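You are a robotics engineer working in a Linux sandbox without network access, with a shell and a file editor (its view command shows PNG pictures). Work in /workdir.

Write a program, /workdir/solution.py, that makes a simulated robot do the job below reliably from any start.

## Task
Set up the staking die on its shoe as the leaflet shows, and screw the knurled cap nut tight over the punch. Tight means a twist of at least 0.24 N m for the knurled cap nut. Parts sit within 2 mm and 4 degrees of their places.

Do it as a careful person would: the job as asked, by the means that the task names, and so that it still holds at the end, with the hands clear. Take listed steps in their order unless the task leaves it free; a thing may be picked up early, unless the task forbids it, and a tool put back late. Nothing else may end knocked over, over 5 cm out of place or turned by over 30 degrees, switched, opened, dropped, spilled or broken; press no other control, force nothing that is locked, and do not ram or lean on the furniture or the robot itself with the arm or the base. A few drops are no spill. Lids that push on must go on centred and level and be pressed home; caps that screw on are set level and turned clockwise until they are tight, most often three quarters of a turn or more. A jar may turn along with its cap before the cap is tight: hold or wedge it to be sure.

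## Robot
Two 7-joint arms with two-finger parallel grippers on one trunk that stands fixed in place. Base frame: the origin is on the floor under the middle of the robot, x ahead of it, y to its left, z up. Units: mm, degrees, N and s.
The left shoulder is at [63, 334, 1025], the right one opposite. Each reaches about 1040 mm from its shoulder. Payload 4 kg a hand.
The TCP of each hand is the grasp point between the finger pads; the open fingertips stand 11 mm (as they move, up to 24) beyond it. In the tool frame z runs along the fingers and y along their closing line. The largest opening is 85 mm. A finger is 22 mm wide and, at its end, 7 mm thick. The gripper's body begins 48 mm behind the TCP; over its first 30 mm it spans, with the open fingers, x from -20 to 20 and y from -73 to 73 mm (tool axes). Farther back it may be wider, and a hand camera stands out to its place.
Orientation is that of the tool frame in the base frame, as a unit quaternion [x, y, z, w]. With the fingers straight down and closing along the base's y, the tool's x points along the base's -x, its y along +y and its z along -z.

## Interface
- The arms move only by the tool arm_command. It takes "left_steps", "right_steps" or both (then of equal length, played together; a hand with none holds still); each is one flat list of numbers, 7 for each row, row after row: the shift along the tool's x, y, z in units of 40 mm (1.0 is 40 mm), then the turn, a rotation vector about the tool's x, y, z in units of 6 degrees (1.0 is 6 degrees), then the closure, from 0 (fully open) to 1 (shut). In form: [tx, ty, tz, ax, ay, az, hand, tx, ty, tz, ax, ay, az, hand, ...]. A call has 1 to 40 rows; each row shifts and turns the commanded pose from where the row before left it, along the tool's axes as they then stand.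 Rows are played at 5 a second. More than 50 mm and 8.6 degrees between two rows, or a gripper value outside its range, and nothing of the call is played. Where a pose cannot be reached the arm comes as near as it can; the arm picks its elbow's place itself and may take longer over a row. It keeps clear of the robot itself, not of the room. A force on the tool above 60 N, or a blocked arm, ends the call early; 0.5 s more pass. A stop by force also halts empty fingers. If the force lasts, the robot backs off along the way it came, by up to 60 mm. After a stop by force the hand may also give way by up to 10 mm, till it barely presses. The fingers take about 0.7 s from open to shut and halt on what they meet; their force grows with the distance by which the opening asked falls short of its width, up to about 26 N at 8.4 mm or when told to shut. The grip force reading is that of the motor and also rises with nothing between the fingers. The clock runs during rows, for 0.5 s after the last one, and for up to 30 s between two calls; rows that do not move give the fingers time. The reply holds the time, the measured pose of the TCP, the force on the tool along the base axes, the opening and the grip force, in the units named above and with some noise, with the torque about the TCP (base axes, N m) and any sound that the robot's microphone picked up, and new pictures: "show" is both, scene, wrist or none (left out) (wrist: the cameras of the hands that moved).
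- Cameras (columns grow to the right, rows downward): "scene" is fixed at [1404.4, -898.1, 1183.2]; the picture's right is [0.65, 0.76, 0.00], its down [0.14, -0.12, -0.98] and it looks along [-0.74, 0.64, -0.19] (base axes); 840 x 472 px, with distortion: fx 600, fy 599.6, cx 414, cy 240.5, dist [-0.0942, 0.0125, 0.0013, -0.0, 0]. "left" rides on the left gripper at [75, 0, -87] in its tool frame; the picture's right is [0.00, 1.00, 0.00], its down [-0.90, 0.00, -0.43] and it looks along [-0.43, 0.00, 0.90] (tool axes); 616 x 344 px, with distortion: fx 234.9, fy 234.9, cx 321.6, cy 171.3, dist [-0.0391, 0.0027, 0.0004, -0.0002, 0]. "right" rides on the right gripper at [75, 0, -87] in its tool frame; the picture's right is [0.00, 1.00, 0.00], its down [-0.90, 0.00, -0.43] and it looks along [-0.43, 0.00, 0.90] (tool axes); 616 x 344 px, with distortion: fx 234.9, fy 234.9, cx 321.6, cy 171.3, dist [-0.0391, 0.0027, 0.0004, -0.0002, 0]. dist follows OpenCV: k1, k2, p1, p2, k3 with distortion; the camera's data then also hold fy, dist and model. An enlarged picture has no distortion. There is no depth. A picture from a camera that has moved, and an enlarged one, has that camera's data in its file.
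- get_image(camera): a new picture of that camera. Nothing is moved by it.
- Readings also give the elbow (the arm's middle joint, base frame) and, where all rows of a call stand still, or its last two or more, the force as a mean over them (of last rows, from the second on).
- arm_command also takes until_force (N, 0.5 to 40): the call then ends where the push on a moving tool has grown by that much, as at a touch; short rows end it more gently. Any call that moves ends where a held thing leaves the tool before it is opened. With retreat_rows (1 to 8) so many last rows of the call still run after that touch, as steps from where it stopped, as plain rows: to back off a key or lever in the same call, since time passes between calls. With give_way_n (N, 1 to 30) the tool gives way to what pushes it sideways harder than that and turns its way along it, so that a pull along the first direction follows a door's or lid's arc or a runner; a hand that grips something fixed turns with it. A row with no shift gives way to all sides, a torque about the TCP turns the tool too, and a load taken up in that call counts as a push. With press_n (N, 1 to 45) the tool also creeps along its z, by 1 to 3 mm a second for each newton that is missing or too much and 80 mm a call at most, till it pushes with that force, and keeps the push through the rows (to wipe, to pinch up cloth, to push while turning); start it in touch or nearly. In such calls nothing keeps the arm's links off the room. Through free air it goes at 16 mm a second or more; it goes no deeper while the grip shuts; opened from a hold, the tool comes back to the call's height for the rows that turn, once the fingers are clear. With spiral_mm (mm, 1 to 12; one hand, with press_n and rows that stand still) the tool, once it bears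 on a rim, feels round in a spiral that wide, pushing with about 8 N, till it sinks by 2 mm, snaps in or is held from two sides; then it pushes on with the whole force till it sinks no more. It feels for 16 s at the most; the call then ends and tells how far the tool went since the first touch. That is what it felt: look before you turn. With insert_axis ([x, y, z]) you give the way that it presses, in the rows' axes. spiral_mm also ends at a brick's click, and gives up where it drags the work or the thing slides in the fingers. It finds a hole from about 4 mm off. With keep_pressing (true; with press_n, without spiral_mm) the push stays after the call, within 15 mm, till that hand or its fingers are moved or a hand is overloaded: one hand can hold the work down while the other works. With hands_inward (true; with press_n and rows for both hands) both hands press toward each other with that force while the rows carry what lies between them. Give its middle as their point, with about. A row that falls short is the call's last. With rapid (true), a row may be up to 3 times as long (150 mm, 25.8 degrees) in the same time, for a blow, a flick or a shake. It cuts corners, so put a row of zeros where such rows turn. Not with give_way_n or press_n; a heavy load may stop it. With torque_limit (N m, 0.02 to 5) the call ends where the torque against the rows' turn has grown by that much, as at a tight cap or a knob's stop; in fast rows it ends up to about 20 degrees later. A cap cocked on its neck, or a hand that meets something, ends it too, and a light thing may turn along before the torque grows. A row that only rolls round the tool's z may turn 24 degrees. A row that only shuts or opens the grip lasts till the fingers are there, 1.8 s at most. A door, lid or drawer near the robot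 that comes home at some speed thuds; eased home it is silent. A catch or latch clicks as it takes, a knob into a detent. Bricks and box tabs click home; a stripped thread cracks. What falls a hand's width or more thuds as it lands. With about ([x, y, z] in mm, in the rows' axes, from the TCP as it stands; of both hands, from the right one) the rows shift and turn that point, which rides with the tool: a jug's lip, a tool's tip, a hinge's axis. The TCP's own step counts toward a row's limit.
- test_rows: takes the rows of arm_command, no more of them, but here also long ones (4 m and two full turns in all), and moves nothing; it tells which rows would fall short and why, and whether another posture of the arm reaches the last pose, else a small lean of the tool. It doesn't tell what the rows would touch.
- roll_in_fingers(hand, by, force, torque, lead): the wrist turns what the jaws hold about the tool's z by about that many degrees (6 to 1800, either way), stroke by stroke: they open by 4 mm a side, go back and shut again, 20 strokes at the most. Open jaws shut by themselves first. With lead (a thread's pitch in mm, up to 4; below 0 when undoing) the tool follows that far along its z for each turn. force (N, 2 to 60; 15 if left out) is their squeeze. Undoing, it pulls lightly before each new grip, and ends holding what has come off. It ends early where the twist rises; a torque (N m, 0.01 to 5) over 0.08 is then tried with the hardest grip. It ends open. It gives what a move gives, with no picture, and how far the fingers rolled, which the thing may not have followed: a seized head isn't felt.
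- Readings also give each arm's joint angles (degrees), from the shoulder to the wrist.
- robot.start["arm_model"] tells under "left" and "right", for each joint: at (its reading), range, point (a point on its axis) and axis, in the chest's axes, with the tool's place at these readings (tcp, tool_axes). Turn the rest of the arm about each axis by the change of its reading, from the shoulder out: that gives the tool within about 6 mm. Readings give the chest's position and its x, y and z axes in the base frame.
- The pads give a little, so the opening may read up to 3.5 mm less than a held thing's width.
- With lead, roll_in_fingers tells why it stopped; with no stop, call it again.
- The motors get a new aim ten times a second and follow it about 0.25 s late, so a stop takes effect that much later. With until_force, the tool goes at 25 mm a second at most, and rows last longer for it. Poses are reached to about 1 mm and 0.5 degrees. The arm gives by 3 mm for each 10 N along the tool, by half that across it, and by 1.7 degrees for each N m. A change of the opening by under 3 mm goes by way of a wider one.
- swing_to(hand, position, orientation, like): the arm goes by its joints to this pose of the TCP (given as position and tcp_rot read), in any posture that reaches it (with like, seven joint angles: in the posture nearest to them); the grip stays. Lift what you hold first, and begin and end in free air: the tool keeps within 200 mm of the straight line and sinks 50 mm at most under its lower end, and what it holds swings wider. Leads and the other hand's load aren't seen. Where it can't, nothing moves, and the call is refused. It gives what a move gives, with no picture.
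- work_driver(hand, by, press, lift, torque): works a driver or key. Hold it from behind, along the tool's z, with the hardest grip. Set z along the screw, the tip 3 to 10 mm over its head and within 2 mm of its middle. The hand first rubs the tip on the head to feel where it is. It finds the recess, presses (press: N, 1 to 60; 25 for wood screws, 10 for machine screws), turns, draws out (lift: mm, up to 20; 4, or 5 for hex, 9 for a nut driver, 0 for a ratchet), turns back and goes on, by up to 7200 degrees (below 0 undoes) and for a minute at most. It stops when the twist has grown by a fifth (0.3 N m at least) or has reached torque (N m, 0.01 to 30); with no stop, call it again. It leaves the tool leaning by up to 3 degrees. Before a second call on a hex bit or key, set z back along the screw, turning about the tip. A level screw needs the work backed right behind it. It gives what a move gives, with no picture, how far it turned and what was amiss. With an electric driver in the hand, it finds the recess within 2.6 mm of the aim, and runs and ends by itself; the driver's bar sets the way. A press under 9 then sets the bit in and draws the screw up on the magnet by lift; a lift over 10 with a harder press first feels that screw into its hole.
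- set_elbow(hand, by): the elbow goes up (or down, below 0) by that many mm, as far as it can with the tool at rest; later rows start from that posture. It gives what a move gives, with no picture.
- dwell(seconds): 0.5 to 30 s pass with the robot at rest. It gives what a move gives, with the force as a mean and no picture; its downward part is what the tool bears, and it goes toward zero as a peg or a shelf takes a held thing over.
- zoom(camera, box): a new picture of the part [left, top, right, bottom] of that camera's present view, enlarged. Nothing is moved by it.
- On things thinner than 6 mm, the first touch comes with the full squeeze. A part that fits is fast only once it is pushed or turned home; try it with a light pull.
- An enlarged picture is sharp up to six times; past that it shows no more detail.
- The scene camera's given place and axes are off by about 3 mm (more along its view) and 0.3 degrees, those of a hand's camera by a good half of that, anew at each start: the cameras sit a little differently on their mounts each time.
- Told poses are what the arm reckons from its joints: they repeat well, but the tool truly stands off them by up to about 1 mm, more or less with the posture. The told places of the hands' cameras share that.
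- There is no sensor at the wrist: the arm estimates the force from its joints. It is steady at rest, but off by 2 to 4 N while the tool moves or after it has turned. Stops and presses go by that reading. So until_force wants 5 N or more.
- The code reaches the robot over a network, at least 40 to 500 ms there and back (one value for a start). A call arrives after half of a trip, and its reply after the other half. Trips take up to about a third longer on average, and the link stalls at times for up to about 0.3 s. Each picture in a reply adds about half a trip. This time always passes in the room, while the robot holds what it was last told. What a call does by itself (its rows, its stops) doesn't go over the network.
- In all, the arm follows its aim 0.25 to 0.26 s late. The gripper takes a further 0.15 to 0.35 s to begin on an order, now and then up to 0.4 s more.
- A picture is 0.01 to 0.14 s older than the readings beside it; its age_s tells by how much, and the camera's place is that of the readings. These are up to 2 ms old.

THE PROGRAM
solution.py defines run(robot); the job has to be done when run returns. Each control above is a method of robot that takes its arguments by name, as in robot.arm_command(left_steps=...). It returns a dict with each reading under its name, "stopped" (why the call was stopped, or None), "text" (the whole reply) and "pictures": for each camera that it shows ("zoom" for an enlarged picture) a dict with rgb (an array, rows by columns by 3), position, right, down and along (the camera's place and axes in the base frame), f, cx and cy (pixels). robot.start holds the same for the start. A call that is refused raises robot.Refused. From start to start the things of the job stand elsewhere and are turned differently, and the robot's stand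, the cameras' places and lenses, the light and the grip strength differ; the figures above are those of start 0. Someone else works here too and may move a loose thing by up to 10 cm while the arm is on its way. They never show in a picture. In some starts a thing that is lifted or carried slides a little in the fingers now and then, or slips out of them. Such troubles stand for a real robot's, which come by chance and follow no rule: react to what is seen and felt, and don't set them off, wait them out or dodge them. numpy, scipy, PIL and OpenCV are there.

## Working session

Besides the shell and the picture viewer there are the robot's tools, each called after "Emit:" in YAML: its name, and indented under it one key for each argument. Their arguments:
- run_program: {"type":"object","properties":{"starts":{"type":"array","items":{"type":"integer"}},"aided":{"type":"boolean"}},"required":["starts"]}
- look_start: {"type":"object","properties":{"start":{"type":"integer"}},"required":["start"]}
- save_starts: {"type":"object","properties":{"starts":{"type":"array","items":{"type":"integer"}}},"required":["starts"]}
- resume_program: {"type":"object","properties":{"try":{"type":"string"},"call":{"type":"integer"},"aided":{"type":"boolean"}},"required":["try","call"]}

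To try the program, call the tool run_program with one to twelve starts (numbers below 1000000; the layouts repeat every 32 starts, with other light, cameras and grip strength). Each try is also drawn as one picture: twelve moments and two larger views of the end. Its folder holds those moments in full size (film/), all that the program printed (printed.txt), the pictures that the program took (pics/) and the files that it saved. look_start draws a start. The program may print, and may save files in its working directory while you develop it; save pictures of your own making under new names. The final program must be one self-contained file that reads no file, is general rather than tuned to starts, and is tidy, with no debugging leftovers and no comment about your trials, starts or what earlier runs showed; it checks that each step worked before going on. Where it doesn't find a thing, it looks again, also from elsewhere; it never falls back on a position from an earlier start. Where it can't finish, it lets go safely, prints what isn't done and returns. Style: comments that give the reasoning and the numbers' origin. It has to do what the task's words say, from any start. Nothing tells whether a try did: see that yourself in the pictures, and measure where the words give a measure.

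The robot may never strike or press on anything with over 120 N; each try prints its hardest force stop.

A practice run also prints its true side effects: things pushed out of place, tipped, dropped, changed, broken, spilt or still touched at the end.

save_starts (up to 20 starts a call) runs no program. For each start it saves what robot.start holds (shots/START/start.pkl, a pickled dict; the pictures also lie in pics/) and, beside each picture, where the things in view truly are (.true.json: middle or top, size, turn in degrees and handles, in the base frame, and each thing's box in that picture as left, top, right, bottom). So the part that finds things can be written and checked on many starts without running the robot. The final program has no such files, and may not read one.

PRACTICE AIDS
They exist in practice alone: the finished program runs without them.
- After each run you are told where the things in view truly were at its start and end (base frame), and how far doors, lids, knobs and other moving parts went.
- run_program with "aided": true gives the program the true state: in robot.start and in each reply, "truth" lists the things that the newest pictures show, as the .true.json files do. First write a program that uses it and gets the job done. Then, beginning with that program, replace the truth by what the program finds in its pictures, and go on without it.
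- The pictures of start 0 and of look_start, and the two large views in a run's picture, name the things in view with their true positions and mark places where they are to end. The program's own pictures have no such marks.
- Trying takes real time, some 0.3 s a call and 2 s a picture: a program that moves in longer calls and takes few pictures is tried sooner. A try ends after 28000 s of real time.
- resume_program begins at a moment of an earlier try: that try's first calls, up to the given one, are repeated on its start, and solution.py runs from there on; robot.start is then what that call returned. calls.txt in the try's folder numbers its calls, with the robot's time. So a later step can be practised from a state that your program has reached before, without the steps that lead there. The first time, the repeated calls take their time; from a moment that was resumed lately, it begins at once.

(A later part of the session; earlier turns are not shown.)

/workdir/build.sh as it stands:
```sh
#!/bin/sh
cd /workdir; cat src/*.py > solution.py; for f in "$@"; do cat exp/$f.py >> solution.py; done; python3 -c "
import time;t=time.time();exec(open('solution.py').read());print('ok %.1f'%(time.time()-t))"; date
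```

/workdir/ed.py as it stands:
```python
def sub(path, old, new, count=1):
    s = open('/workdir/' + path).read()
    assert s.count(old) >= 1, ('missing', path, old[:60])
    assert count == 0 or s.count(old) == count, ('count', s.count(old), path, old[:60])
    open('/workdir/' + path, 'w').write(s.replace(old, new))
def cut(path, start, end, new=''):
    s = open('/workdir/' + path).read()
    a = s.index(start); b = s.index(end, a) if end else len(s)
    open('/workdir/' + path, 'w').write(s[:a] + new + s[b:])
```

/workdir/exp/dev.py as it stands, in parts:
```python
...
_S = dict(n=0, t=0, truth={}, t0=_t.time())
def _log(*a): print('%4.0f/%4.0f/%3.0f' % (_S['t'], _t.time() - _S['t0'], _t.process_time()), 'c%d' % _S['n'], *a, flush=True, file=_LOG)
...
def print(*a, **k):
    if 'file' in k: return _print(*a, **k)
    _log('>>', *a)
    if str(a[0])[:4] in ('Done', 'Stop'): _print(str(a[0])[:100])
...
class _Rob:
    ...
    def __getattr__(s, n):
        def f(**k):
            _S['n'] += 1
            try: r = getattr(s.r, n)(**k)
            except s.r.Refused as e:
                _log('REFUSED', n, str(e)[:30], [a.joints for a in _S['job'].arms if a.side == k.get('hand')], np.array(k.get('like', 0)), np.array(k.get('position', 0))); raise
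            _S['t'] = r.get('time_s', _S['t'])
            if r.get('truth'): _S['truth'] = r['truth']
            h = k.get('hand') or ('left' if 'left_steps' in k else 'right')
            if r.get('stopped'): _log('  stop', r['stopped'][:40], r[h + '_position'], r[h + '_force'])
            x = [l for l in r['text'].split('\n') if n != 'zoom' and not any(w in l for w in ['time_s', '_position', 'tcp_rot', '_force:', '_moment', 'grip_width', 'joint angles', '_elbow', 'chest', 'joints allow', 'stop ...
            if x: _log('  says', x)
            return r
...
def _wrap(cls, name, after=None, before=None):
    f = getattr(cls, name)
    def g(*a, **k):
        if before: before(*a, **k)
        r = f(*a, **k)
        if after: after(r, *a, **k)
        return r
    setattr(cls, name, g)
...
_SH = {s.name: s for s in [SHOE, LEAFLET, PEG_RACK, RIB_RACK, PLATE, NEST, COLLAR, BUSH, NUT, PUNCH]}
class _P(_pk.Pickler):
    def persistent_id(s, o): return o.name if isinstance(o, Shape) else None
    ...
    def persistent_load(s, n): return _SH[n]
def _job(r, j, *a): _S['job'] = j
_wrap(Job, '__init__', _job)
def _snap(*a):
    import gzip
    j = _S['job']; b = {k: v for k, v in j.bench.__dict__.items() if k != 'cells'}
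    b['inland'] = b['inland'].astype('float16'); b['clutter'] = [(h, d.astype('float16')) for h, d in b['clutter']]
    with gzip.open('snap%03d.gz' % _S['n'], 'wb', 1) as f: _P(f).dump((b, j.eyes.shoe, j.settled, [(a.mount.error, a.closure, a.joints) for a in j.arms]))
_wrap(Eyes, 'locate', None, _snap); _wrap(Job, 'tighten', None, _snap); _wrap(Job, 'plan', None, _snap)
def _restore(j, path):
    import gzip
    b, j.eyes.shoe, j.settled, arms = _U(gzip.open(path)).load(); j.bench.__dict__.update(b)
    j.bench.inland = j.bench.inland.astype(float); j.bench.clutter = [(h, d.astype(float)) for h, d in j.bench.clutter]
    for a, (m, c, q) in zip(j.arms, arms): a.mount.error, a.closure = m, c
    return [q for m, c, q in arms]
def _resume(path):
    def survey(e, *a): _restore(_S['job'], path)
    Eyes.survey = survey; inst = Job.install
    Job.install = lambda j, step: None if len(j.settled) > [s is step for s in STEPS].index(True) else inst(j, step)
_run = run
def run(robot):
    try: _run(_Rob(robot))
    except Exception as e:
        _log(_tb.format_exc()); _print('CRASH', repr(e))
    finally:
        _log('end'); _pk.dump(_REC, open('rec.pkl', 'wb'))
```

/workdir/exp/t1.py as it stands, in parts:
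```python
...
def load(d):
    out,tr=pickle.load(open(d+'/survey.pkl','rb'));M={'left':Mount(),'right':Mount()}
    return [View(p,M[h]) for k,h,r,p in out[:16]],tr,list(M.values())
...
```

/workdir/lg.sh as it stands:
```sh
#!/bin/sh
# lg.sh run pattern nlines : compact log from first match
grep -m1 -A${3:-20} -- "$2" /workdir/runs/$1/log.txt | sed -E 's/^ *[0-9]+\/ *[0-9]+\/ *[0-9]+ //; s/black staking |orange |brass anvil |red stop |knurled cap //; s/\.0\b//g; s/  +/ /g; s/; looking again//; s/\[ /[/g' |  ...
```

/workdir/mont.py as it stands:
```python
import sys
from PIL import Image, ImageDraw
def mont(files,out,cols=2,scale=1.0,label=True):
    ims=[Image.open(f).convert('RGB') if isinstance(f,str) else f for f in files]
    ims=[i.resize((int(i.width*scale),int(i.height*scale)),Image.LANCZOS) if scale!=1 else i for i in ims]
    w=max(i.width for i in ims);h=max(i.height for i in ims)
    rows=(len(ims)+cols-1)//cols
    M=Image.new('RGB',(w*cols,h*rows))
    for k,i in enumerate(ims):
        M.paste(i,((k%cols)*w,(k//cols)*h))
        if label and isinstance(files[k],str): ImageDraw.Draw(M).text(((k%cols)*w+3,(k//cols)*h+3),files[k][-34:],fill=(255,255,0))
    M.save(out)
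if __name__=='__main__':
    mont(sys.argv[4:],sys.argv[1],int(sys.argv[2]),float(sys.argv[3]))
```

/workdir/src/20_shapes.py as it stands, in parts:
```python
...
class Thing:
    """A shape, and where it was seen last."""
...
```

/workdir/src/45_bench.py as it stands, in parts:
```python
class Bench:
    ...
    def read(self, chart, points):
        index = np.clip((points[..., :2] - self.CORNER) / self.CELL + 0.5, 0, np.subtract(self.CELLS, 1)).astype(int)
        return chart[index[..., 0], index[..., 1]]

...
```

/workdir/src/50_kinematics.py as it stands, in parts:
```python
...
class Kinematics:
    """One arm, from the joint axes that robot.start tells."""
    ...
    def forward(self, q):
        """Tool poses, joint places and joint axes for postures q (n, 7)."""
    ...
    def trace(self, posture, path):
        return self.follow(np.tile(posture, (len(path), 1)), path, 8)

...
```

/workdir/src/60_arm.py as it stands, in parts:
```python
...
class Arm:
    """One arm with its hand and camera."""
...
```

Emit:
run_program:
  starts: [387,389,390,391,395,396,397,398,399,402,403,404]
  aided: true

```text
start 387: the program ran to its end; ended at 93 s after 42 calls; force stops 0; side effects: none; picture: runs/030_start387/film.png
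truly, at the start (base frame, mm): brass anvil bush middle [547.0, 19.0, 752.0], turned 30.0 degrees; orange nest plate middle [631.0, -31.0, 748.0], turned 161.0 degrees; punch plate middle [508.0, 245.0, 757.0], turned -1.0 degrees; black staking punch middle [791.0, -27.0, 747.0], turned -19.0 degrees; red stop collar middle [631.0, 227.0, 760.0], turned 99.0 degrees; red stop collar middle [800.0, 275.0, 754.0], turned -89.0 degrees; knurled cap nut middle [696.0, 171.0, 766.0], turned -43.0 degrees; leaflet middle [633.0, 401.0, 873.0], turned 3.0 degrees
truly, at the end (base frame, mm): brass anvil bush middle [547.0, 19.0, 752.0], turned 30.0 degrees; orange nest plate middle [631.0, -31.0, 748.0], turned 161.0 degrees; punch plate middle [508.0, 245.0, 757.0], turned -1.0 degrees; black staking punch middle [791.0, -27.0, 747.0], turned -19.0 degrees; red stop collar middle [631.0, 227.0, 760.0], turned 99.0 degrees; red stop collar middle [800.0, 275.0, 754.0], turned -89.0 degrees; knurled cap nut middle [696.0, 171.0, 766.0], turned -43.0 degrees; leaflet middle [633.0, 401.0, 873.0], turned 3.0 degrees
CRASH PicklingError("Can't pickle <class '<run_path>.Thing'>: import of module '<run_path>' failed")

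start 389: the program ran to its end; ended at 105 s after 41 calls; force stops 0; side effects: none; picture: runs/030_start389/film.png
truly, at the start (base frame, mm): brass anvil bush middle [509.0, -64.0, 752.0], turned 143.0 degrees; orange nest plate middle [617.0, -53.0, 748.0], turned -29.0 degrees; punch plate middle [386.0, 153.0, 760.0], turned -9.0 degrees; black staking punch middle [659.0, 197.0, 747.0], turned 118.0 degrees; red stop collar middle [759.0, 198.0, 760.0], turned 103.0 degrees; red stop collar middle [822.0, 73.0, 760.0], turned -81.0 degrees; knurled cap nut middle [694.0, -164.0, 752.0], turned -48.0 degrees; leaflet middle [550.0, 344.0, 873.0], turned 1.0 degrees
truly, at the end (base frame, mm): brass anvil bush middle [509.0, -64.0, 752.0], turned 143.0 degrees; orange nest plate middle [617.0, -53.0, 748.0], turned -29.0 degrees; punch plate middle [386.0, 153.0, 760.0], turned -9.0 degrees; black staking punch middle [659.0, 197.0, 747.0], turned 118.0 degrees; red stop collar middle [759.0, 198.0, 760.0], turned 103.0 degrees; red stop collar middle [822.0, 73.0, 760.0], turned -81.0 degrees; knurled cap nut middle [694.0, -164.0, 752.0], turned -48.0 degrees; leaflet middle [550.0, 344.0, 873.0], turned 1.0 degrees
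CRASH PicklingError("Can't pickle <class '<run_path>.Thing'>: import of module '<run_path>' failed")

start 390: the program ran to its end; ended at 113 s after 43 calls; force stops 0; side effects: none; picture: runs/030_start390/film.png
truly, at the start (base frame, mm): brass anvil bush middle [587.0, -12.0, 752.0], turned -92.0 degrees; orange nest plate middle [518.0, -76.0, 748.0], turned 88.0 degrees; punch plate middle [520.0, 164.0, 757.0], turned -160.0 degrees; black staking punch middle [598.0, -93.0, 747.0], turned 79.0 degrees; red stop collar middle [418.0, -19.0, 766.0], turned 78.0 degrees; red stop collar middle [802.0, 13.0, 754.0], turned -90.0 degrees; knurled cap nut middle [791.0, 154.0, 752.0], turned -134.0 degrees; leaflet middle [542.0, 352.0, 873.0], turned -2.0 degrees
truly, at the end (base frame, mm): brass anvil bush middle [587.0, -12.0, 752.0], turned -92.0 degrees; orange nest plate middle [518.0, -76.0, 748.0], turned 88.0 degrees; punch plate middle [520.0, 164.0, 757.0], turned -160.0 degrees; black staking punch middle [598.0, -93.0, 747.0], turned 79.0 degrees; red stop collar middle [418.0, -19.0, 766.0], turned 78.0 degrees; red stop collar middle [802.0, 13.0, 754.0], turned -90.0 degrees; knurled cap nut middle [791.0, 154.0, 752.0], turned -134.0 degrees; leaflet middle [542.0, 352.0, 873.0], turned -2.0 degrees; scorched impeller middle [928.0, -15.0, 756.0], turned 0.0 degrees
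CRASH PicklingError("Can't pickle <class '<run_path>.Thing'>: import of module '<run_path>' failed")

start 391: the program ran to its end; ended at 74 s after 31 calls; force stops 0; side effects: none; picture: runs/030_start391/film.png
truly, at the start (base frame, mm): brass anvil bush middle [776.0, -35.0, 753.0], turned 143.0 degrees; orange nest plate middle [380.0, -85.0, 762.0], turned 86.0 degrees; punch plate middle [450.0, 118.0, 762.0], turned -104.0 degrees; black staking punch middle [588.0, -108.0, 747.0], turned 18.0 degrees; red stop collar middle [684.0, -149.0, 760.0], turned -19.0 degrees; red stop collar middle [746.0, 195.0, 760.0], turned -92.0 degrees; knurled cap nut middle [637.0, -38.0, 752.0], turned -143.0 degrees; leaflet middle [582.0, 349.0, 873.0], turned 7.0 degrees
truly, at the end (base frame, mm): brass anvil bush middle [776.0, -35.0, 753.0], turned 143.0 degrees; orange nest plate middle [380.0, -85.0, 762.0], turned 86.0 degrees; punch plate middle [450.0, 118.0, 762.0], turned -104.0 degrees; black staking punch middle [588.0, -108.0, 747.0], turned 18.0 degrees; red stop collar middle [684.0, -149.0, 760.0], turned -19.0 degrees; red stop collar middle [746.0, 195.0, 760.0], turned -92.0 degrees; knurled cap nut middle [637.0, -38.0, 752.0], turned -143.0 degrees; leaflet middle [582.0, 349.0, 873.0], turned 7.0 degrees
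Stopped, as stopped in row 6 (left hand): the arm was blocked (upper arm on something outside); the

start 395: the program ran to its end; ended at 103 s after 41 calls; force stops 0; side effects: none; picture: runs/030_start395/film.png
truly, at the start (base frame, mm): brass anvil bush middle [739.0, 71.0, 752.0], turned -17.0 degrees; orange nest plate middle [453.0, -67.0, 748.0], turned -115.0 degrees; punch plate middle [516.0, 171.0, 766.0], turned 175.0 degrees; black staking punch middle [761.0, -152.0, 747.0], turned 54.0 degrees; red stop collar middle [608.0, -201.0, 774.0], turned 66.0 degrees; red stop collar middle [519.0, -171.0, 760.0], turned 102.0 degrees; knurled cap nut middle [658.0, 78.0, 752.0], turned -111.0 degrees; scorched impeller middle [787.0, -313.0, 756.0], turned -45.0 degrees; leaflet middle [848.0, 157.0, 873.0], turned -46.0 degrees
truly, at the end (base frame, mm): brass anvil bush middle [739.0, 71.0, 752.0], turned -17.0 degrees; orange nest plate middle [453.0, -67.0, 748.0], turned -115.0 degrees; punch plate middle [516.0, 171.0, 766.0], turned 175.0 degrees; black staking punch middle [761.0, -152.0, 747.0], turned 54.0 degrees; red stop collar middle [608.0, -201.0, 774.0], turned 66.0 degrees; red stop collar middle [519.0, -171.0, 760.0], turned 102.0 degrees; knurled cap nut middle [658.0, 78.0, 752.0], turned -111.0 degrees; leaflet middle [848.0, 157.0, 873.0], turned -46.0 degrees
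CRASH PicklingError("Can't pickle <class '<run_path>.Thing'>: import of module '<run_path>' failed")

start 396: the program ran to its end; ended at 102 s after 43 calls; force stops 0; side effects: none; picture: runs/030_start396/film.png
truly, at the start (base frame, mm): brass anvil bush middle [642.0, -4.0, 752.0], turned 63.0 degrees; orange nest plate middle [517.0, 204.0, 748.0], turned -33.0 degrees; punch plate middle [400.0, 125.0, 768.0], turned 90.0 degrees; black staking punch middle [624.0, 223.0, 747.0], turned 95.0 degrees; red stop collar middle [713.0, 34.0, 774.0], turned -61.0 degrees; red stop collar middle [478.0, -102.0, 760.0], turned 86.0 degrees; knurled cap nut middle [572.0, 10.0, 752.0], turned 76.0 degrees; leaflet middle [630.0, 389.0, 873.0], turned -5.0 degrees
truly, at the end (base frame, mm): brass anvil bush middle [642.0, -4.0, 752.0], turned 63.0 degrees; orange nest plate middle [517.0, 204.0, 748.0], turned -33.0 degrees; punch plate middle [400.0, 125.0, 768.0], turned 90.0 degrees; black staking punch middle [624.0, 223.0, 747.0], turned 95.0 degrees; red stop collar middle [713.0, 34.0, 774.0], turned -61.0 degrees; red stop collar middle [478.0, -102.0, 760.0], turned 86.0 degrees; knurled cap nut middle [572.0, 10.0, 752.0], turned 76.0 degrees; leaflet middle [630.0, 389.0, 873.0], turned -5.0 degrees
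CRASH PicklingError("Can't pickle <class '<run_path>.Thing'>: import of module '<run_path>' failed")

start 397: the program ran to its end; ended at 91 s after 39 calls; force stops 0; side effects: none; picture: runs/030_start397/film.png
truly, at the start (base frame, mm): brass anvil bush middle [547.0, 303.0, 752.0], turned -46.0 degrees; orange nest plate middle [567.0, -35.0, 748.0], turned -162.0 degrees; punch plate middle [351.0, 226.0, 767.0], turned -107.0 degrees; black staking punch middle [448.0, 273.0, 747.0], turned -44.0 degrees; red stop collar middle [548.0, 222.0, 760.0], turned -62.0 degrees; red stop collar middle [643.0, 292.0, 760.0], turned 102.0 degrees; knurled cap nut middle [583.0, 42.0, 752.0], turned 98.0 degrees; leaflet middle [532.0, 459.0, 873.0], turned -2.0 degrees
truly, at the end (base frame, mm): brass anvil bush middle [547.0, 303.0, 752.0], turned -46.0 degrees; orange nest plate middle [567.0, -35.0, 748.0], turned -162.0 degrees; punch plate middle [351.0, 226.0, 767.0], turned -107.0 degrees; black staking punch middle [448.0, 273.0, 747.0], turned -44.0 degrees; red stop collar middle [548.0, 222.0, 760.0], turned -62.0 degrees; red stop collar middle [643.0, 292.0, 760.0], turned 102.0 degrees; knurled cap nut middle [583.0, 42.0, 752.0], turned 98.0 degrees; leaflet middle [532.0, 459.0, 873.0], turned -2.0 degrees
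CRASH PicklingError("Can't pickle <class '<run_path>.Thing'>: import of module '<run_path>' failed")

start 398: the program ran to its end; ended at 101 s after 44 calls; force stops 0; side effects: none; picture: runs/030_start398/film.png
truly, at the start (base frame, mm): brass anvil bush middle [671.0, 188.0, 752.0], turned 126.0 degrees; orange nest plate middle [496.0, -105.0, 758.0], turned 163.0 degrees; punch plate middle [500.0, 152.0, 763.0], turned 13.0 degrees; black staking punch middle [710.0, -95.0, 753.0], turned -98.0 degrees; red stop collar middle [462.0, 69.0, 766.0], turned -174.0 degrees; red stop collar middle [635.0, -108.0, 760.0], turned -108.0 degrees; knurled cap nut middle [752.0, 194.0, 752.0], turned 158.0 degrees; leaflet middle [667.0, 336.0, 873.0], turned -1.0 degrees
truly, at the end (base frame, mm): brass anvil bush middle [671.0, 188.0, 752.0], turned 126.0 degrees; orange nest plate middle [496.0, -105.0, 758.0], turned 163.0 degrees; punch plate middle [500.0, 152.0, 763.0], turned 13.0 degrees; black staking punch middle [710.0, -95.0, 753.0], turned -98.0 degrees; red stop collar middle [462.0, 69.0, 766.0], turned -174.0 degrees; red stop collar middle [635.0, -108.0, 760.0], turned -108.0 degrees; knurled cap nut middle [752.0, 194.0, 752.0], turned 158.0 degrees; leaflet middle [667.0, 336.0, 873.0], turned -1.0 degrees
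CRASH PicklingError("Can't pickle <class '<run_path>.Thing'>: import of module '<run_path>' failed")

start 399: the program ran to its end; ended at 117 s after 40 calls; force stops 0; side effects: none; picture: runs/030_start399/film.png
truly, at the start (base frame, mm): brass anvil bush middle [668.0, -215.0, 753.0], turned -126.0 degrees; orange nest plate middle [556.0, -243.0, 762.0], turned -108.0 degrees; punch plate middle [613.0, 146.0, 758.0], turned -46.0 degrees; black staking punch middle [472.0, -59.0, 747.0], turned -4.0 degrees; red stop collar middle [539.0, -122.0, 760.0], turned 55.0 degrees; red stop collar middle [597.0, -137.0, 760.0], turned -77.0 degrees; knurled cap nut middle [659.0, -109.0, 766.0], turned 125.0 degrees; leaflet middle [792.0, 172.0, 873.0], turned -46.0 degrees; scorched impeller middle [787.0, -313.0, 756.0], turned -45.0 degrees; black thumb nut middle [882.0, -345.0, 825.0], turned -45.0 degrees
truly, at the end (base frame, mm): brass anvil bush middle [668.0, -215.0, 753.0], turned -126.0 degrees; orange nest plate middle [556.0, -243.0, 762.0], turned -108.0 degrees; punch plate middle [613.0, 146.0, 758.0], turned -46.0 degrees; black staking punch middle [472.0, -59.0, 747.0], turned -4.0 degrees; red stop collar middle [539.0, -122.0, 760.0], turned 55.0 degrees; red stop collar middle [597.0, -137.0, 760.0], turned -77.0 degrees; knurled cap nut middle [659.0, -109.0, 766.0], turned 125.0 degrees; leaflet middle [792.0, 172.0, 873.0], turned -46.0 degrees
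CRASH PicklingError("Can't pickle <class '<run_path>.Thing'>: import of module '<run_path>' failed")

start 402: the program ran to its end; ended at 66 s after 31 calls; force stops 0; side effects: none; picture: runs/030_start402/film.png
truly, at the start (base frame, mm): brass anvil bush middle [500.0, -137.0, 752.0], turned -95.0 degrees; orange nest plate middle [545.0, -55.0, 748.0], turned -118.0 degrees; punch plate middle [405.0, 158.0, 763.0], turned -33.0 degrees; black staking punch middle [649.0, -84.0, 747.0], turned -160.0 degrees; red stop collar middle [648.0, -18.0, 760.0], turned -132.0 degrees; red stop collar middle [794.0, 175.0, 760.0], turned -75.0 degrees; knurled cap nut middle [750.0, -33.0, 766.0], turned 0.0 degrees; leaflet middle [591.0, 349.0, 873.0], turned -4.0 degrees
truly, at the end (base frame, mm): brass anvil bush middle [500.0, -137.0, 752.0], turned -95.0 degrees; orange nest plate middle [545.0, -55.0, 748.0], turned -118.0 degrees; punch plate middle [405.0, 158.0, 763.0], turned -33.0 degrees; black staking punch middle [649.0, -84.0, 747.0], turned -160.0 degrees; red stop collar middle [648.0, -18.0, 760.0], turned -132.0 degrees; red stop collar middle [794.0, 175.0, 760.0], turned -75.0 degrees; knurled cap nut middle [750.0, -33.0, 766.0], turned 0.0 degrees; leaflet middle [591.0, 349.0, 873.0], turned -4.0 degrees
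Stopped, as stopped in row 6 (left hand): the arm was blocked (upper arm on something outside); the

start 403: the program ran to its end; ended at 97 s after 41 calls; force stops 0; side effects: none; picture: runs/030_start403/film.png
truly, at the start (base frame, mm): brass anvil bush middle [768.0, -3.0, 752.0], turned 37.0 degrees; orange nest plate middle [373.0, 154.0, 759.0], turned -117.0 degrees; punch plate middle [525.0, -82.0, 754.0], turned -165.0 degrees; black staking punch middle [425.0, 24.0, 747.0], turned -140.0 degrees; red stop collar middle [474.0, 171.0, 760.0], turned -129.0 degrees; red stop collar middle [539.0, 248.0, 760.0], turned 116.0 degrees; knurled cap nut middle [594.0, 3.0, 752.0], turned 0.0 degrees; leaflet middle [569.0, 414.0, 873.0], turned 4.0 degrees
truly, at the end (base frame, mm): brass anvil bush middle [768.0, -3.0, 752.0], turned 37.0 degrees; orange nest plate middle [373.0, 154.0, 759.0], turned -117.0 degrees; punch plate middle [525.0, -82.0, 754.0], turned -165.0 degrees; black staking punch middle [425.0, 24.0, 747.0], turned -140.0 degrees; red stop collar middle [474.0, 171.0, 760.0], turned -129.0 degrees; red stop collar middle [539.0, 248.0, 760.0], turned 116.0 degrees; knurled cap nut middle [594.0, 3.0, 752.0], turned 0.0 degrees; leaflet middle [569.0, 414.0, 873.0], turned 4.0 degrees
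CRASH PicklingError("Can't pickle <class '<run_path>.Thing'>: import of module '<run_path>' failed")

start 404: the program ran to its end; ended at 109 s after 43 calls; force stops 0; side effects: none; picture: runs/030_start404/film.png
truly, at the start (base frame, mm): brass anvil bush middle [636.0, 225.0, 752.0], turned -113.0 degrees; orange nest plate middle [509.0, -118.0, 748.0], turned -97.0 degrees; punch plate middle [337.0, 38.0, 758.0], turned -109.0 degrees; black staking punch middle [597.0, -131.0, 747.0], turned 104.0 degrees; red stop collar middle [722.0, 198.0, 760.0], turned 160.0 degrees; red stop collar middle [587.0, -76.0, 760.0], turned -138.0 degrees; knurled cap nut middle [825.0, 150.0, 752.0], turned 171.0 degrees; leaflet middle [652.0, 361.0, 873.0], turned -1.0 degrees
truly, at the end (base frame, mm): brass anvil bush middle [636.0, 225.0, 752.0], turned -113.0 degrees; orange nest plate middle [509.0, -118.0, 748.0], turned -97.0 degrees; punch plate middle [337.0, 38.0, 758.0], turned -109.0 degrees; black staking punch middle [597.0, -131.0, 747.0], turned 104.0 degrees; red stop collar middle [722.0, 198.0, 760.0], turned 160.0 degrees; red stop collar middle [587.0, -76.0, 760.0], turned -138.0 degrees; knurled cap nut middle [825.0, 150.0, 752.0], turned 171.0 degrees; leaflet middle [652.0, 361.0, 873.0], turned -1.0 degrees
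CRASH PicklingError("Can't pickle <class '<run_path>.Thing'>: import of module '<run_path>' failed")
```

```bash
cd /workdir && for s in 391 402; do cut -c1-260 runs/030_start$s/log.txt; tail -8 runs/030_start$s/calls.txt | tr '\n' ';'; ls runs/030_start$s/film | tr '\n' ' '; done
```

```text
  48/  52/  6 c26 add leaflet [582.3 323.  881.3] y-82 t62.0 0.57/2018 0.57/2017
  48/  72/ 11 c26 add shoe [565.6  56.4 787.6] y-180 t0.1 0.51/2457 0.51/2457
  73/  85/ 11 c31   stop stopped in row 6 (left hand): the arm wa [410.5, 147.8, 1025.3] [3.2, 4.0, -1.1]
  73/  85/ 11 c31   says ['the left upper arm leant on something, up to 83 N', 'hardest press of base, trunk or arm so far: 82 N', 'stops so far: 1']
  73/  85/ 11 c31 >> Stopped, as stopped in row 6 (left hand): the arm was blocked (upper arm on something outside); the commanded pose is now the measured one. Not done: brass anvil bush, orange nest plate, red stop collar, red stop collar, punch plate, black
  73/  93/ 13 c31 end
24 39.1 s zoom;25 43.8 s arm_command;26 47.5 s arm_command;27 63.6 s swing_to;28 63.9 s zoom;29 69.8 s swing_to;30 70.0 s zoom;31 73.4 s arm_command;00_0s.png 01_10s.png 02_22s.png 03_22s.png 04_27s.png 05_33s.png 06_39s.png 07_44s.png 08_64s.png 09_64s.png 10_70s.png 11_74s.png   40/  47/  8 c26 add leaflet [588.  323.6 877.3] y-94 t62.0 0.61/2217 0.61/2217
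  40/  66/ 12 c26 add shoe [564.4  57.1 784.6] y-180 t0.0 0.50/2360 0.50/2360
  66/  80/ 13 c31   stop stopped in row 6 (left hand): the arm wa [407.8, 138.4, 1020.1] [2.3, -4.8, 0.1]
  66/  80/ 13 c31   says ['the left upper arm leant on something, up to 95 N', 'hardest press of base, trunk or arm so far: 93 N', 'stops so far: 1']
  66/  80/ 13 c31 >> Stopped, as stopped in row 6 (left hand): the arm was blocked (upper arm on something outside); the commanded pose is now the measured one. Not done: brass anvil bush, orange nest plate, red stop collar, red stop collar, punch plate, black
  66/  89/ 14 c31 end
24 33.0 s zoom;25 36.7 s arm_command;26 40.3 s arm_command;27 57.4 s swing_to;28 57.5 s zoom;29 63.2 s swing_to;30 63.2 s zoom;31 65.6 s arm_command;00_0s.png 01_10s.png 02_10s.png 03_20s.png 04_26s.png 05_33s.png 06_33s.png 07_40s.png 08_57s.png 09_63s.png 10_63s.png 11_66s.png 
```

View /workdir/runs/030_start391/film.png

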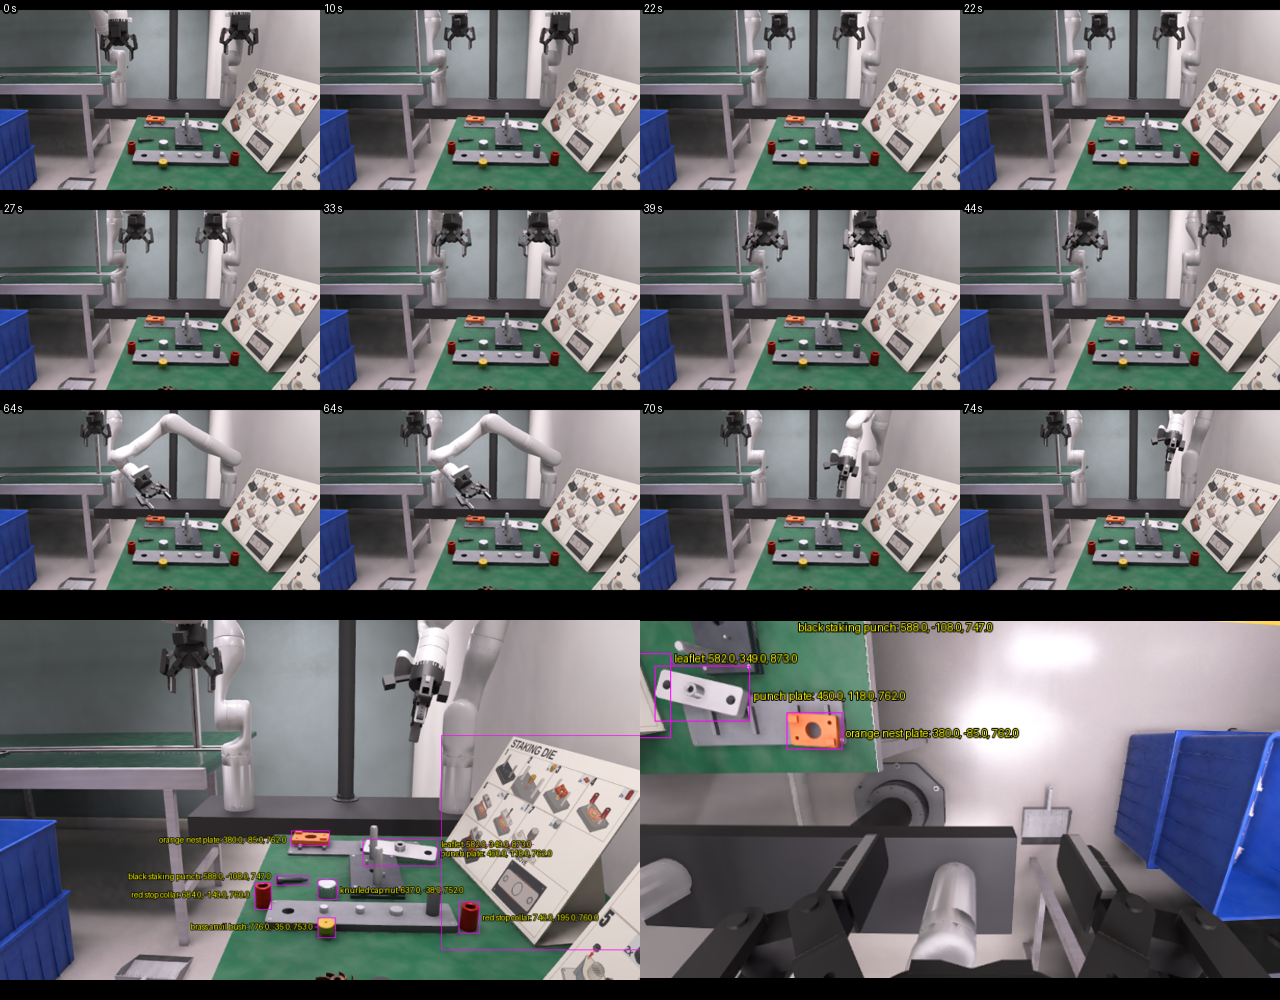

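```bash
cd /workdir && python3 - <<'EOF'
from ed import *
D='exp/dev.py'
cut(D,'class _P(','def _job(')
cut(D,'def _snap(','def _resume(','''def _snap(*a):
    import gzip
    j = _S['job']; b = {k: v for k, v in j.bench.__dict__.items() if k != 'cells'}
    b['inland'] = b['inland'].astype('float16'); b['clutter'] = [(h, d.astype('float16')) for h, d in b['clutter']]
    T = j.bench.things; b['things'] = [(t.shape.name, t.pose) for t in T]; b['lost_at'] = {s.name: p for s, p in b['lost_at'].items()}
    with gzip.open('snap%03d.gz' % _S['n'], 'wb', 1) as f: _pk.dump((b, T.index(j.eyes.shoe), [T.index(t) for t in j.settled], [(a.mount.error, a.closure, a.joints) for a in j.arms]), f)
_wrap(Eyes, 'locate', None, _snap); _wrap(Job, 'tighten', None, _snap); _wrap(Job, 'plan', None, _snap)
def _restore(j, path):
    import gzip
    b, shoe, settled, arms = _pk.load(gzip.open(path))
    T = b['things'] = [Thing(_SH[n], p) for n, p in b['things']]; b['lost_at'] = {_SH[n]: p for n, p in b['lost_at'].items()}
    j.bench.__dict__.update(b); j.eyes.shoe = T[shoe]; j.settled = [T[i] for i in settled]
    j.bench.inland = j.bench.inland.astype(float); j.bench.clutter = [(h, d.astype(float)) for h, d in j.bench.clutter]
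    for a, (m, c, q) in zip(j.arms, arms): a.mount.error, a.closure = m, c
    return [q for m, c, q in arms]
_ROWS = []
_play = Arm.play
def _pl(a, poses, **k):
    q, T = a.joints, a.pose
    try: return _play(a, poses, **k)
    finally: _ROWS.append((_S['n'], a.side, q, T, np.array(poses), a.joints, a.pose))
Arm.play = _pl
''')
sub(D,"_pk.dump(_REC, open('rec.pkl', 'wb'))","_pk.dump(_REC, open('rec.pkl', 'wb')); _pk.dump(({k: v for k, v in robot.start.items() if k != 'pictures'}, _ROWS), open('rows.pkl', 'wb'))")
sub(D,"                _log('REFUSED'","                _S['n'] -= 1; _log('REFUSED'")
EOF
./build.sh dev
```

```text
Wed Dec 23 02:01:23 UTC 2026
```

Emit:
run_program:
  starts: [391,389,399]
  aided: true

```text
start 391: the program ran to its end; ended at 70 s after 31 calls; force stops 0; side effects: none; picture: runs/031_start391/film.png
truly, at the start (base frame, mm): brass anvil bush middle [776.0, -35.0, 753.0], turned 143.0 degrees; orange nest plate middle [380.0, -85.0, 762.0], turned 86.0 degrees; punch plate middle [450.0, 118.0, 762.0], turned -104.0 degrees; black staking punch middle [588.0, -108.0, 747.0], turned 18.0 degrees; red stop collar middle [684.0, -149.0, 760.0], turned -19.0 degrees; red stop collar middle [746.0, 195.0, 760.0], turned -92.0 degrees; knurled cap nut middle [637.0, -38.0, 752.0], turned -143.0 degrees; leaflet middle [582.0, 349.0, 873.0], turned 7.0 degrees
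truly, at the end (base frame, mm): brass anvil bush middle [776.0, -35.0, 753.0], turned 143.0 degrees; orange nest plate middle [380.0, -85.0, 762.0], turned 86.0 degrees; punch plate middle [450.0, 118.0, 762.0], turned -104.0 degrees; black staking punch middle [588.0, -108.0, 747.0], turned 18.0 degrees; red stop collar middle [684.0, -149.0, 760.0], turned -19.0 degrees; red stop collar middle [746.0, 195.0, 760.0], turned -92.0 degrees; knurled cap nut middle [637.0, -38.0, 752.0], turned -143.0 degrees; leaflet middle [582.0, 349.0, 873.0], turned 7.0 degrees
Stopped, as stopped in row 6 (left hand): the arm was blocked (upper arm on something outside); the

start 389: the program ran to its end; ended at 699 s after 373 calls; force stops 0; side effects: none; picture: runs/031_start389/film.png
truly, at the start (base frame, mm): brass anvil bush middle [509.0, -64.0, 752.0], turned 143.0 degrees; orange nest plate middle [617.0, -53.0, 748.0], turned -29.0 degrees; punch plate middle [386.0, 153.0, 760.0], turned -9.0 degrees; black staking punch middle [659.0, 197.0, 747.0], turned 118.0 degrees; red stop collar middle [759.0, 198.0, 760.0], turned 103.0 degrees; red stop collar middle [822.0, 73.0, 760.0], turned -81.0 degrees; knurled cap nut middle [694.0, -164.0, 752.0], turned -48.0 degrees; leaflet middle [550.0, 344.0, 873.0], turned 1.0 degrees
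truly, at the end (base frame, mm): brass anvil bush middle [565.0, 55.0, 760.0], turned 161.0 degrees; orange nest plate middle [565.0, 55.0, 768.0], turned 0.0 degrees; punch plate middle [565.0, 55.0, 814.0], turned 0.0 degrees; black staking punch middle [566.0, 55.0, 807.0], turned 65.0 degrees; red stop collar middle [503.0, 55.0, 780.0], turned 42.0 degrees; red stop collar middle [627.0, 55.0, 780.0], turned -60.0 degrees; knurled cap nut middle [565.0, 55.0, 830.0], turned -27.0 degrees; leaflet middle [550.0, 344.0, 873.0], turned 1.0 degrees
Done: the die is set up, and the cap nut is home and stands a twist of 0.32 N m.

start 399: the program ran to its end; ended at 1050 s after 466 calls; force stops 0; side effects: none; picture: runs/031_start399/film.png
truly, at the start (base frame, mm): brass anvil bush middle [668.0, -215.0, 753.0], turned -126.0 degrees; orange nest plate middle [556.0, -243.0, 762.0], turned -108.0 degrees; punch plate middle [613.0, 146.0, 758.0], turned -46.0 degrees; black staking punch middle [472.0, -59.0, 747.0], turned -4.0 degrees; red stop collar middle [539.0, -122.0, 760.0], turned 55.0 degrees; red stop collar middle [597.0, -137.0, 760.0], turned -77.0 degrees; knurled cap nut middle [659.0, -109.0, 766.0], turned 125.0 degrees; leaflet middle [792.0, 172.0, 873.0], turned -46.0 degrees; scorched impeller middle [787.0, -313.0, 756.0], turned -45.0 degrees; black thumb nut middle [882.0, -345.0, 825.0], turned -45.0 degrees
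truly, at the end (base frame, mm): brass anvil bush middle [580.0, -7.0, 760.0], turned -79.0 degrees; orange nest plate middle [580.0, -7.0, 768.0], turned -45.0 degrees; punch plate middle [580.0, -7.0, 814.0], turned -45.0 degrees; black staking punch middle [580.0, -8.0, 807.0], turned 123.0 degrees; red stop collar middle [536.0, 37.0, 780.0], turned 50.0 degrees; red stop collar middle [624.0, -51.0, 780.0], turned -70.0 degrees; knurled cap nut middle [580.0, -7.0, 830.0], turned 119.0 degrees
Done: the die is set up, and the cap nut is home and stands a twist of 0.36 N m.
```

```bash
cd /workdir && cat exp/lib.py; cat > exp/t4.py <<'EOF'
exec(open('/workdir/exp/lib.py').read())
import glob,sys
np.set_printoptions(precision=0,suppress=True,linewidth=200)
out=[]
for f in sorted(glob.glob('/workdir/runs/%s*/rows.pkl'%sys.argv[1])):
    st,rows=pickle.load(open(f,'rb'));K={h:Kinematics(st,h) for h in('left','right')}
    for n,h,q,T,poses,q1,T1 in rows:
        k=K[h]
        if np.abs(q-q1).max()<8: continue
        p=k.trace(q,T1[None])[0]
        if p[0]>900: continue
        e=k.forward(np.array([q,p,q1]))[1][:,3]
        out.append((np.linalg.norm(e[1]-e[2]),f[-12:-9],n,h,len(poses),q,p,q1,e[0],e[1],e[2]))
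out.sort(key=lambda o:-o[0])
print(len(out),np.quantile([o[0] for o in out],[.5,.8,.9]))
for o in out[:14]:print('%.0f'%o[0],*o[1:])
EOF
export OMP_NUM_THREADS=1; python3 exp/t4.py 031; ./lg.sh 031_start389 "calibrated" 200 130 | grep -vE "creep|took"
```

```text
import glob,pickle,sys,time,json
sys.path.insert(0,'/workdir')
for f in sorted(glob.glob('/workdir/src/*.py')): exec(compile(open(f).read(),f,'exec'))
from PIL import Image
from mont import mont
np.set_printoptions(precision=2,suppress=True,linewidth=200)
def campose(p):
    return pose(Rotation.from_matrix(np.column_stack([p['right'],p['down'],p['along']])).as_matrix(),p['position'])
def draw(view,items,k=2,edgels=False,gamma=.7,crop=False,others=()):
    im=cv2.resize((255*(view.rgb/255.)**gamma).astype('uint8'),None,fx=k,fy=k,interpolation=cv2.INTER_CUBIC)
    if edgels:
        for e in view.edgels:
            u,v=((e+.5)*k-.5).round().astype(int);im[min(v,im.shape[0]-1),min(u,im.shape[1]-1)]=(0,255,255)
    al=[]
    for shape,T in items:
        e=view.edges_of(shape,T,others);px=(view.project(carry(T,e[:,:3]))+.5)*k-.5;al.append(px)
        for u,v in px.round().astype(int): cv2.circle(im,(u,v),0 if k<2 else 1,(255,0,255),-1)
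    im=Image.fromarray(im)
    if crop and len(np.vstack(al)):
        al=np.vstack(al);im=im.crop((*np.maximum(al.min(0)-20,0),*np.minimum(al.max(0)+20,im.size)))
        s=crop/max(im.size);im=im.resize((int(im.width*s),int(im.height*s)),Image.LANCZOS)
    return im
def desc(shape,T):
    return f"{shape.name[:18]:18} {carry(T,shape.middle[None])[0].round(1)} yaw {heading(T[:3,0]):.1f} tilt {angle(T[:3,2],Z):.1f}"
144 [  6. 256. 308.]
355 389 272 left 25 [  30.   46.    2.   74.   -2.   60. -117.] [  62.   70.   84.   76.  -69.   89. -239.] [  7.  55. -45.  73.  39.  67.  54.] [ 328.  184. 1314.] [ 258.  -13. 1166.] [ 399.  295. 1272.]
355 389 319 left 25 [  29.   46.    2.   75.   -2.   59. -116.] [  61.   70.   84.   76.  -69.   90. -239.] [  7.  54. -44.  73.  38.  68.  54.] [ 326.  186. 1317.] [ 259.  -14. 1164.] [ 398.  295. 1273.]
336 399 32 left 26 [ 14.  27. -38. 123.  98.  32.  -7.] [-36.  73. -79.  88.  34.  50.  59.] [ 10.  45.  18.  90. -65.  71. 131.] [ 246.  290. 1400.] [ 377.  577. 1152.] [ 357.  286. 1319.]
323 389 256 left 31 [  29.   46.    1.   74.   -1.   60. -117.] [  57.   59.   63.   75.  -52.   76. -205.] [  4.  58. -55.  73.  47.  72.  91.] [ 328.  188. 1316.] [ 262.   30. 1239.] [ 414.  315. 1252.]
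323 389 268 left 31 [  30.   46.    2.   74.   -2.   60. -117.] [  58.   59.   64.   75.  -52.   76. -205.] [  4.  58. -54.  72.  46.  72.  91.] [ 326.  186. 1317.] [ 263.   28. 1237.] [ 414.  313. 1252.]
322 389 264 left 31 [  29.   46.    2.   74.   -2.   60. -117.] [  57.   59.   63.   75.  -52.   76. -205.] [  4.  58. -54.  72.  46.  72.  91.] [ 327.  187. 1316.] [ 263.   29. 1236.] [ 414.  312. 1252.]
320 389 252 left 31 [  29.   46.    2.   74.   -1.   60. -117.] [  57.   59.   63.   75.  -52.   76. -205.] [  4.  58. -54.  72.  46.  72.  91.] [ 326.  187. 1318.] [ 262.   30. 1240.] [ 412.  312. 1255.]
320 389 260 left 31 [  29.   46.    1.   74.   -1.   60. -118.] [  57.   58.   63.   76.  -51.   76. -204.] [  4.  58. -54.  73.  46.  72.  92.] [ 327.  188. 1318.] [ 263.   32. 1242.] [ 413.  314. 1253.]
317 399 412 right 25 [ 31.  51.  -1.  64.   2.  65. 122.] [  6.  74. -83.  63.  73.  91. 249.] [ 51.  56.  44.  66. -38.  72. -52.] [ 344. -165. 1288.] [ 463. -300. 1144.] [ 287.  -62. 1256.]
313 399 365 right 25 [ 31.  51.  -1.  64.   1.  65. 123.] [  6.  74. -82.  62.  73.  91. 249.] [ 51.  56.  44.  65. -37.  72. -53.] [ 342. -165. 1289.] [ 462. -298. 1145.] [ 288.  -62. 1256.]
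311 389 317 left 31 [  4.  58. -53.  73.  46.  71.  91.] [ -1.  80. -97.  73.  83.  99. 197.] [  30.   46.    2.   75.   -2.   59. -117.] [ 413.  310. 1253.] [ 473.  353. 1101.] [ 326.  186. 1317.]
309 389 258 left 31 [  4.  58. -55.  73.  47.  72.  91.] [ -1.  80. -97.  73.  83.  99. 197.] [  29.   46.    2.   74.   -1.   60. -118.] [ 414.  315. 1252.] [ 473.  352. 1101.] [ 326.  188. 1318.]
309 389 270 left 31 [  4.  58. -54.  73.  46.  72.  91.] [ -1.  81. -97.  72.  83.  99. 198.] [  29.   47.    2.   74.   -2.   60. -117.] [ 414.  313. 1252.] [ 474.  351. 1098.] [ 329.  185. 1314.]
308 389 262 left 31 [  4.  58. -54.  73.  46.  72.  92.] [ -1.  80. -97.  73.  83.  99. 197.] [  29.   46.    2.   74.   -2.   59. -117.] [ 413.  314. 1253.] [ 473.  352. 1101.] [ 327.  187. 1316.]
c41 calibrated [565.7 55.4 739.8] -0.05 0.59/7416 [(array([-0.4, 0.1, -2.7]), array([-2.8, 0.4, 1.9])), (array([1.1, 0.6, 2.8]), a
c41 add rack with pegs [725.4 20.6 767.7] y-0 t0.1 0.72/3040 0.72/3040
c41 add rack with ribs [400.5 20.4 746.3] y-0 t0 0.60/2976 0.60/2975
c41 add nest plate [617.6 -52.7 747.5] y-29 t0.3 0.74/1831 0.74/1831
c41 add punch plate [386.7 153.6 759.8] y171 t0.1 0.78/1850 0.78/1850
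c41 add bush [509.9 -63.4 751.4] y-18 t3.8 0.33/116 0.31/106
c41 add collar [759.7 198.6 759.8] y-125 t0.8 0.48/524 0.48/522
c41 add collar [823.1 73.7 759.2] y-175 t0.9 0.46/524 0.46/521
c41 add punch [659.6 197.8 745.3] y41 t81 0.44/246 0.44/244
c41 add nut [694.3 -163.7 752.4] y93 t0.2 0.41/210 0.40/207
c47 inspect bush True [510.5 -64.6 751.7] y-71 t0.6 0.68/333 0.68/333 [([509, -64, 752], 0)]
c47 plan left cost 1.4 w28 lean 1 th 0 
c56 load shift [-0. -2. 0.3] turn [-0.4 -0.5 -0. ] [566.6 57.2 779.2] y-53 t0.8 0.57/133 0.32/64 [([566, 56, 780], 2)]
c57 drift [0.1 0.5 -0.5] [-0.1 -0. 0. ] 0.42/516
c68 drift [-0.1 0.1 -0.4] [0. -0. 0.] 0.46/1343
c68 inspect bush True [565.6 55.7 761. ] y-18 t0.2 0.64/288 0.63/285 [([565, 55, 760], 0)]
c76 inspect nest plate True [617.4 -52.4 747.5] y-29 t0.1 0.78/1069 0.78/1069 [([617, -53, 748], 0)]
c76 plan right cost 2.3 w56 lean 0 th 0 
c87 load shift [0.5 0.1 -1. ] turn [0.1 -0.2 0.1] [566.4 55.4 789.4] y0 t0.2 0.64/385 0.64/385 [([566, 55, 789], 0)]
c88 drift [-0.1 -0.2 0.4] [0.1 -0.1 -0. ] 0.43/491
c99 drift [-0.2 -0.2 0.3] [0. -0.1 -0. ] 0.43/1181
c99 inspect nest plate True [565.7 55.4 767.9] y180 t0.2 0.80/967 0.80/956 [([565, 55, 768], 0)]
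c105 inspect collar True [822.4 72.8 759.8] y-166 t0 0.64/458 0.62/440 [([759, 198, 760], 0), ([822, 73, 760], 0)]
c105 plan left cost 0.8 w28 lean 22 th 23 
c116 load shift [-0.9 0.1 1. ] turn [-0. -0.2 -0. ] [627.7 54.7 858.9] y-143 t0.1 0.57/204 0.53/155 [([759, 198, 760], 0), ([627, 
c117 drift [0.1 0.3 -0.3] [-0. -0.2 0. ] 0.36/322
c130 drift [-0.2 0.5 0.2] [0. -0.1 0. ] 0.47/1088
c130 inspect collar True [627.5 54.8 780.1] y-144 t0.1 0.63/353 0.62/353 [([759, 198, 760], 0), ([627, 55, 780], 0)]
c136 inspect collar True [759.3 198.7 759.9] y83 t0.1 0.64/451 0.64/451 [([759, 198, 760], 0), ([627, 55, 780], 0)]
c136 plan left cost 0.5 w28 lean 8 th 7 
c146 load shift [-1.2 -0.1 0.9] turn [-0.3 -0.1 -0. ] [504.9 56.7 858.6] y22 t0.4 0.58/193 0.58/193 [([504, 56, 859], 0), ([627, 5
c147 drift [-0.2 0.3 -0.4] [0. 0.1 -0. ] 0.42/511
c158 drift [-0.2 -0. -0.4] [0. -0. 0.] 0.47/1145
c158 inspect collar True [503.6 55.6 780.7] y6 t0.1 0.72/417 0.71/417 [([503, 55, 780], 0), ([627, 55, 780], 0)]
c164 inspect punch plate True [386.4 153.4 760.3] y-9 t0.2 0.73/1201 0.73/1197 [([386, 153, 760], 0)]
c164 plan right cost 2.8 w52 lean 0 th 0 
c174 load shift [-0.4 0.3 -0. ] turn [-0.1 -0.2 0.2] [567.3 55.6 853.5] y-0 t0.3 0.60/462 0.60/462 [([566, 56, 853], 0)]
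c175 drift [0. -0.2 1.4] [0. -0.1 0.1] 0.39/297
c186 drift [0.1 -0.6 0.1] [-0.1 -0. 0. ] 0.46/818
c186 inspect punch plate True [565.4 55.5 813.8] y0 t0.7 0.75/1135 0.75/1133 [([565, 55, 814], 0)]
c193 inspect punch True [659.4 198.1 746.7] y41 t84.1 0.59/260 0.56/245 [([659, 197, 747], 84)]
c193 plan left cost 0.9 w18 lean 9 th 75 
c202 load shift [0.1 -0.3 1.1] turn [-0.2 -0.1 0.8] [566.5 56.2 866.7] y-128 t1.1 0.59/120 0.58/120 [([565, 55, 866], 1)]
c203 drift [0. 0. 0.] [0. 0. 0.] 0.14/47
c214 drift [-0.1 0.3 -1.1] [0.2 -0.1 0. ] 0.48/868
c214 inspect punch True [564.7 55.4 808.5] y-123 t0.4 0.71/200 0.57/145 [([564, 55, 807], 0)]
c220 inspect nut True [694.6 -163.3 752.4] y69 t0.2 0.58/305 0.58/305 [([694, -164, 752], 0)]
c220 plan right cost 0.3 w36 lean 0 th 0 
c231 load shift [0.2 -0.4 -1.2] turn [-0. 0.2 0. ] [565.7 56. 861.6] y113 t0.5 0.45/113 0.35/79 [([565, 55, 860], 0)]
c232 drift [-0.2 -0.3 0.8] [-0.1 0. -0. ] 0.42/424
c243 drift [-0.2 -0.7 0.1] [-0.1 0. -0. ] 0.49/927
c243 inspect nut True [566. 54.8 835.7] y132 t0.7 0.64/343 0.63/338 [([565, 55, 836], 0)]
c302 moments [-5 -8 -8 -9 -4 -7 5 2 -1 -8] 33
c315 moments [-6 -17 -19 -15] 0
c349 moments [21 12 12 4 7 23 23 9 26 16] 32.7
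c362 moments [-7 -3 -13 -14] 0
c365 twist 0.32 left [22]
c372 drift [0.2 0.5 -0.9] [0.2 -0.1 -0. ] 0.43/795
c372 inspect nut True [565.7 55.1 831.4] y2 t1 0.66/362 0.66/359 [([565, 55, 830], 0)]
c372 >> Done: the die is set up, and the cap nut is home and stands a twist of 0.32 N m.
c373 end
```

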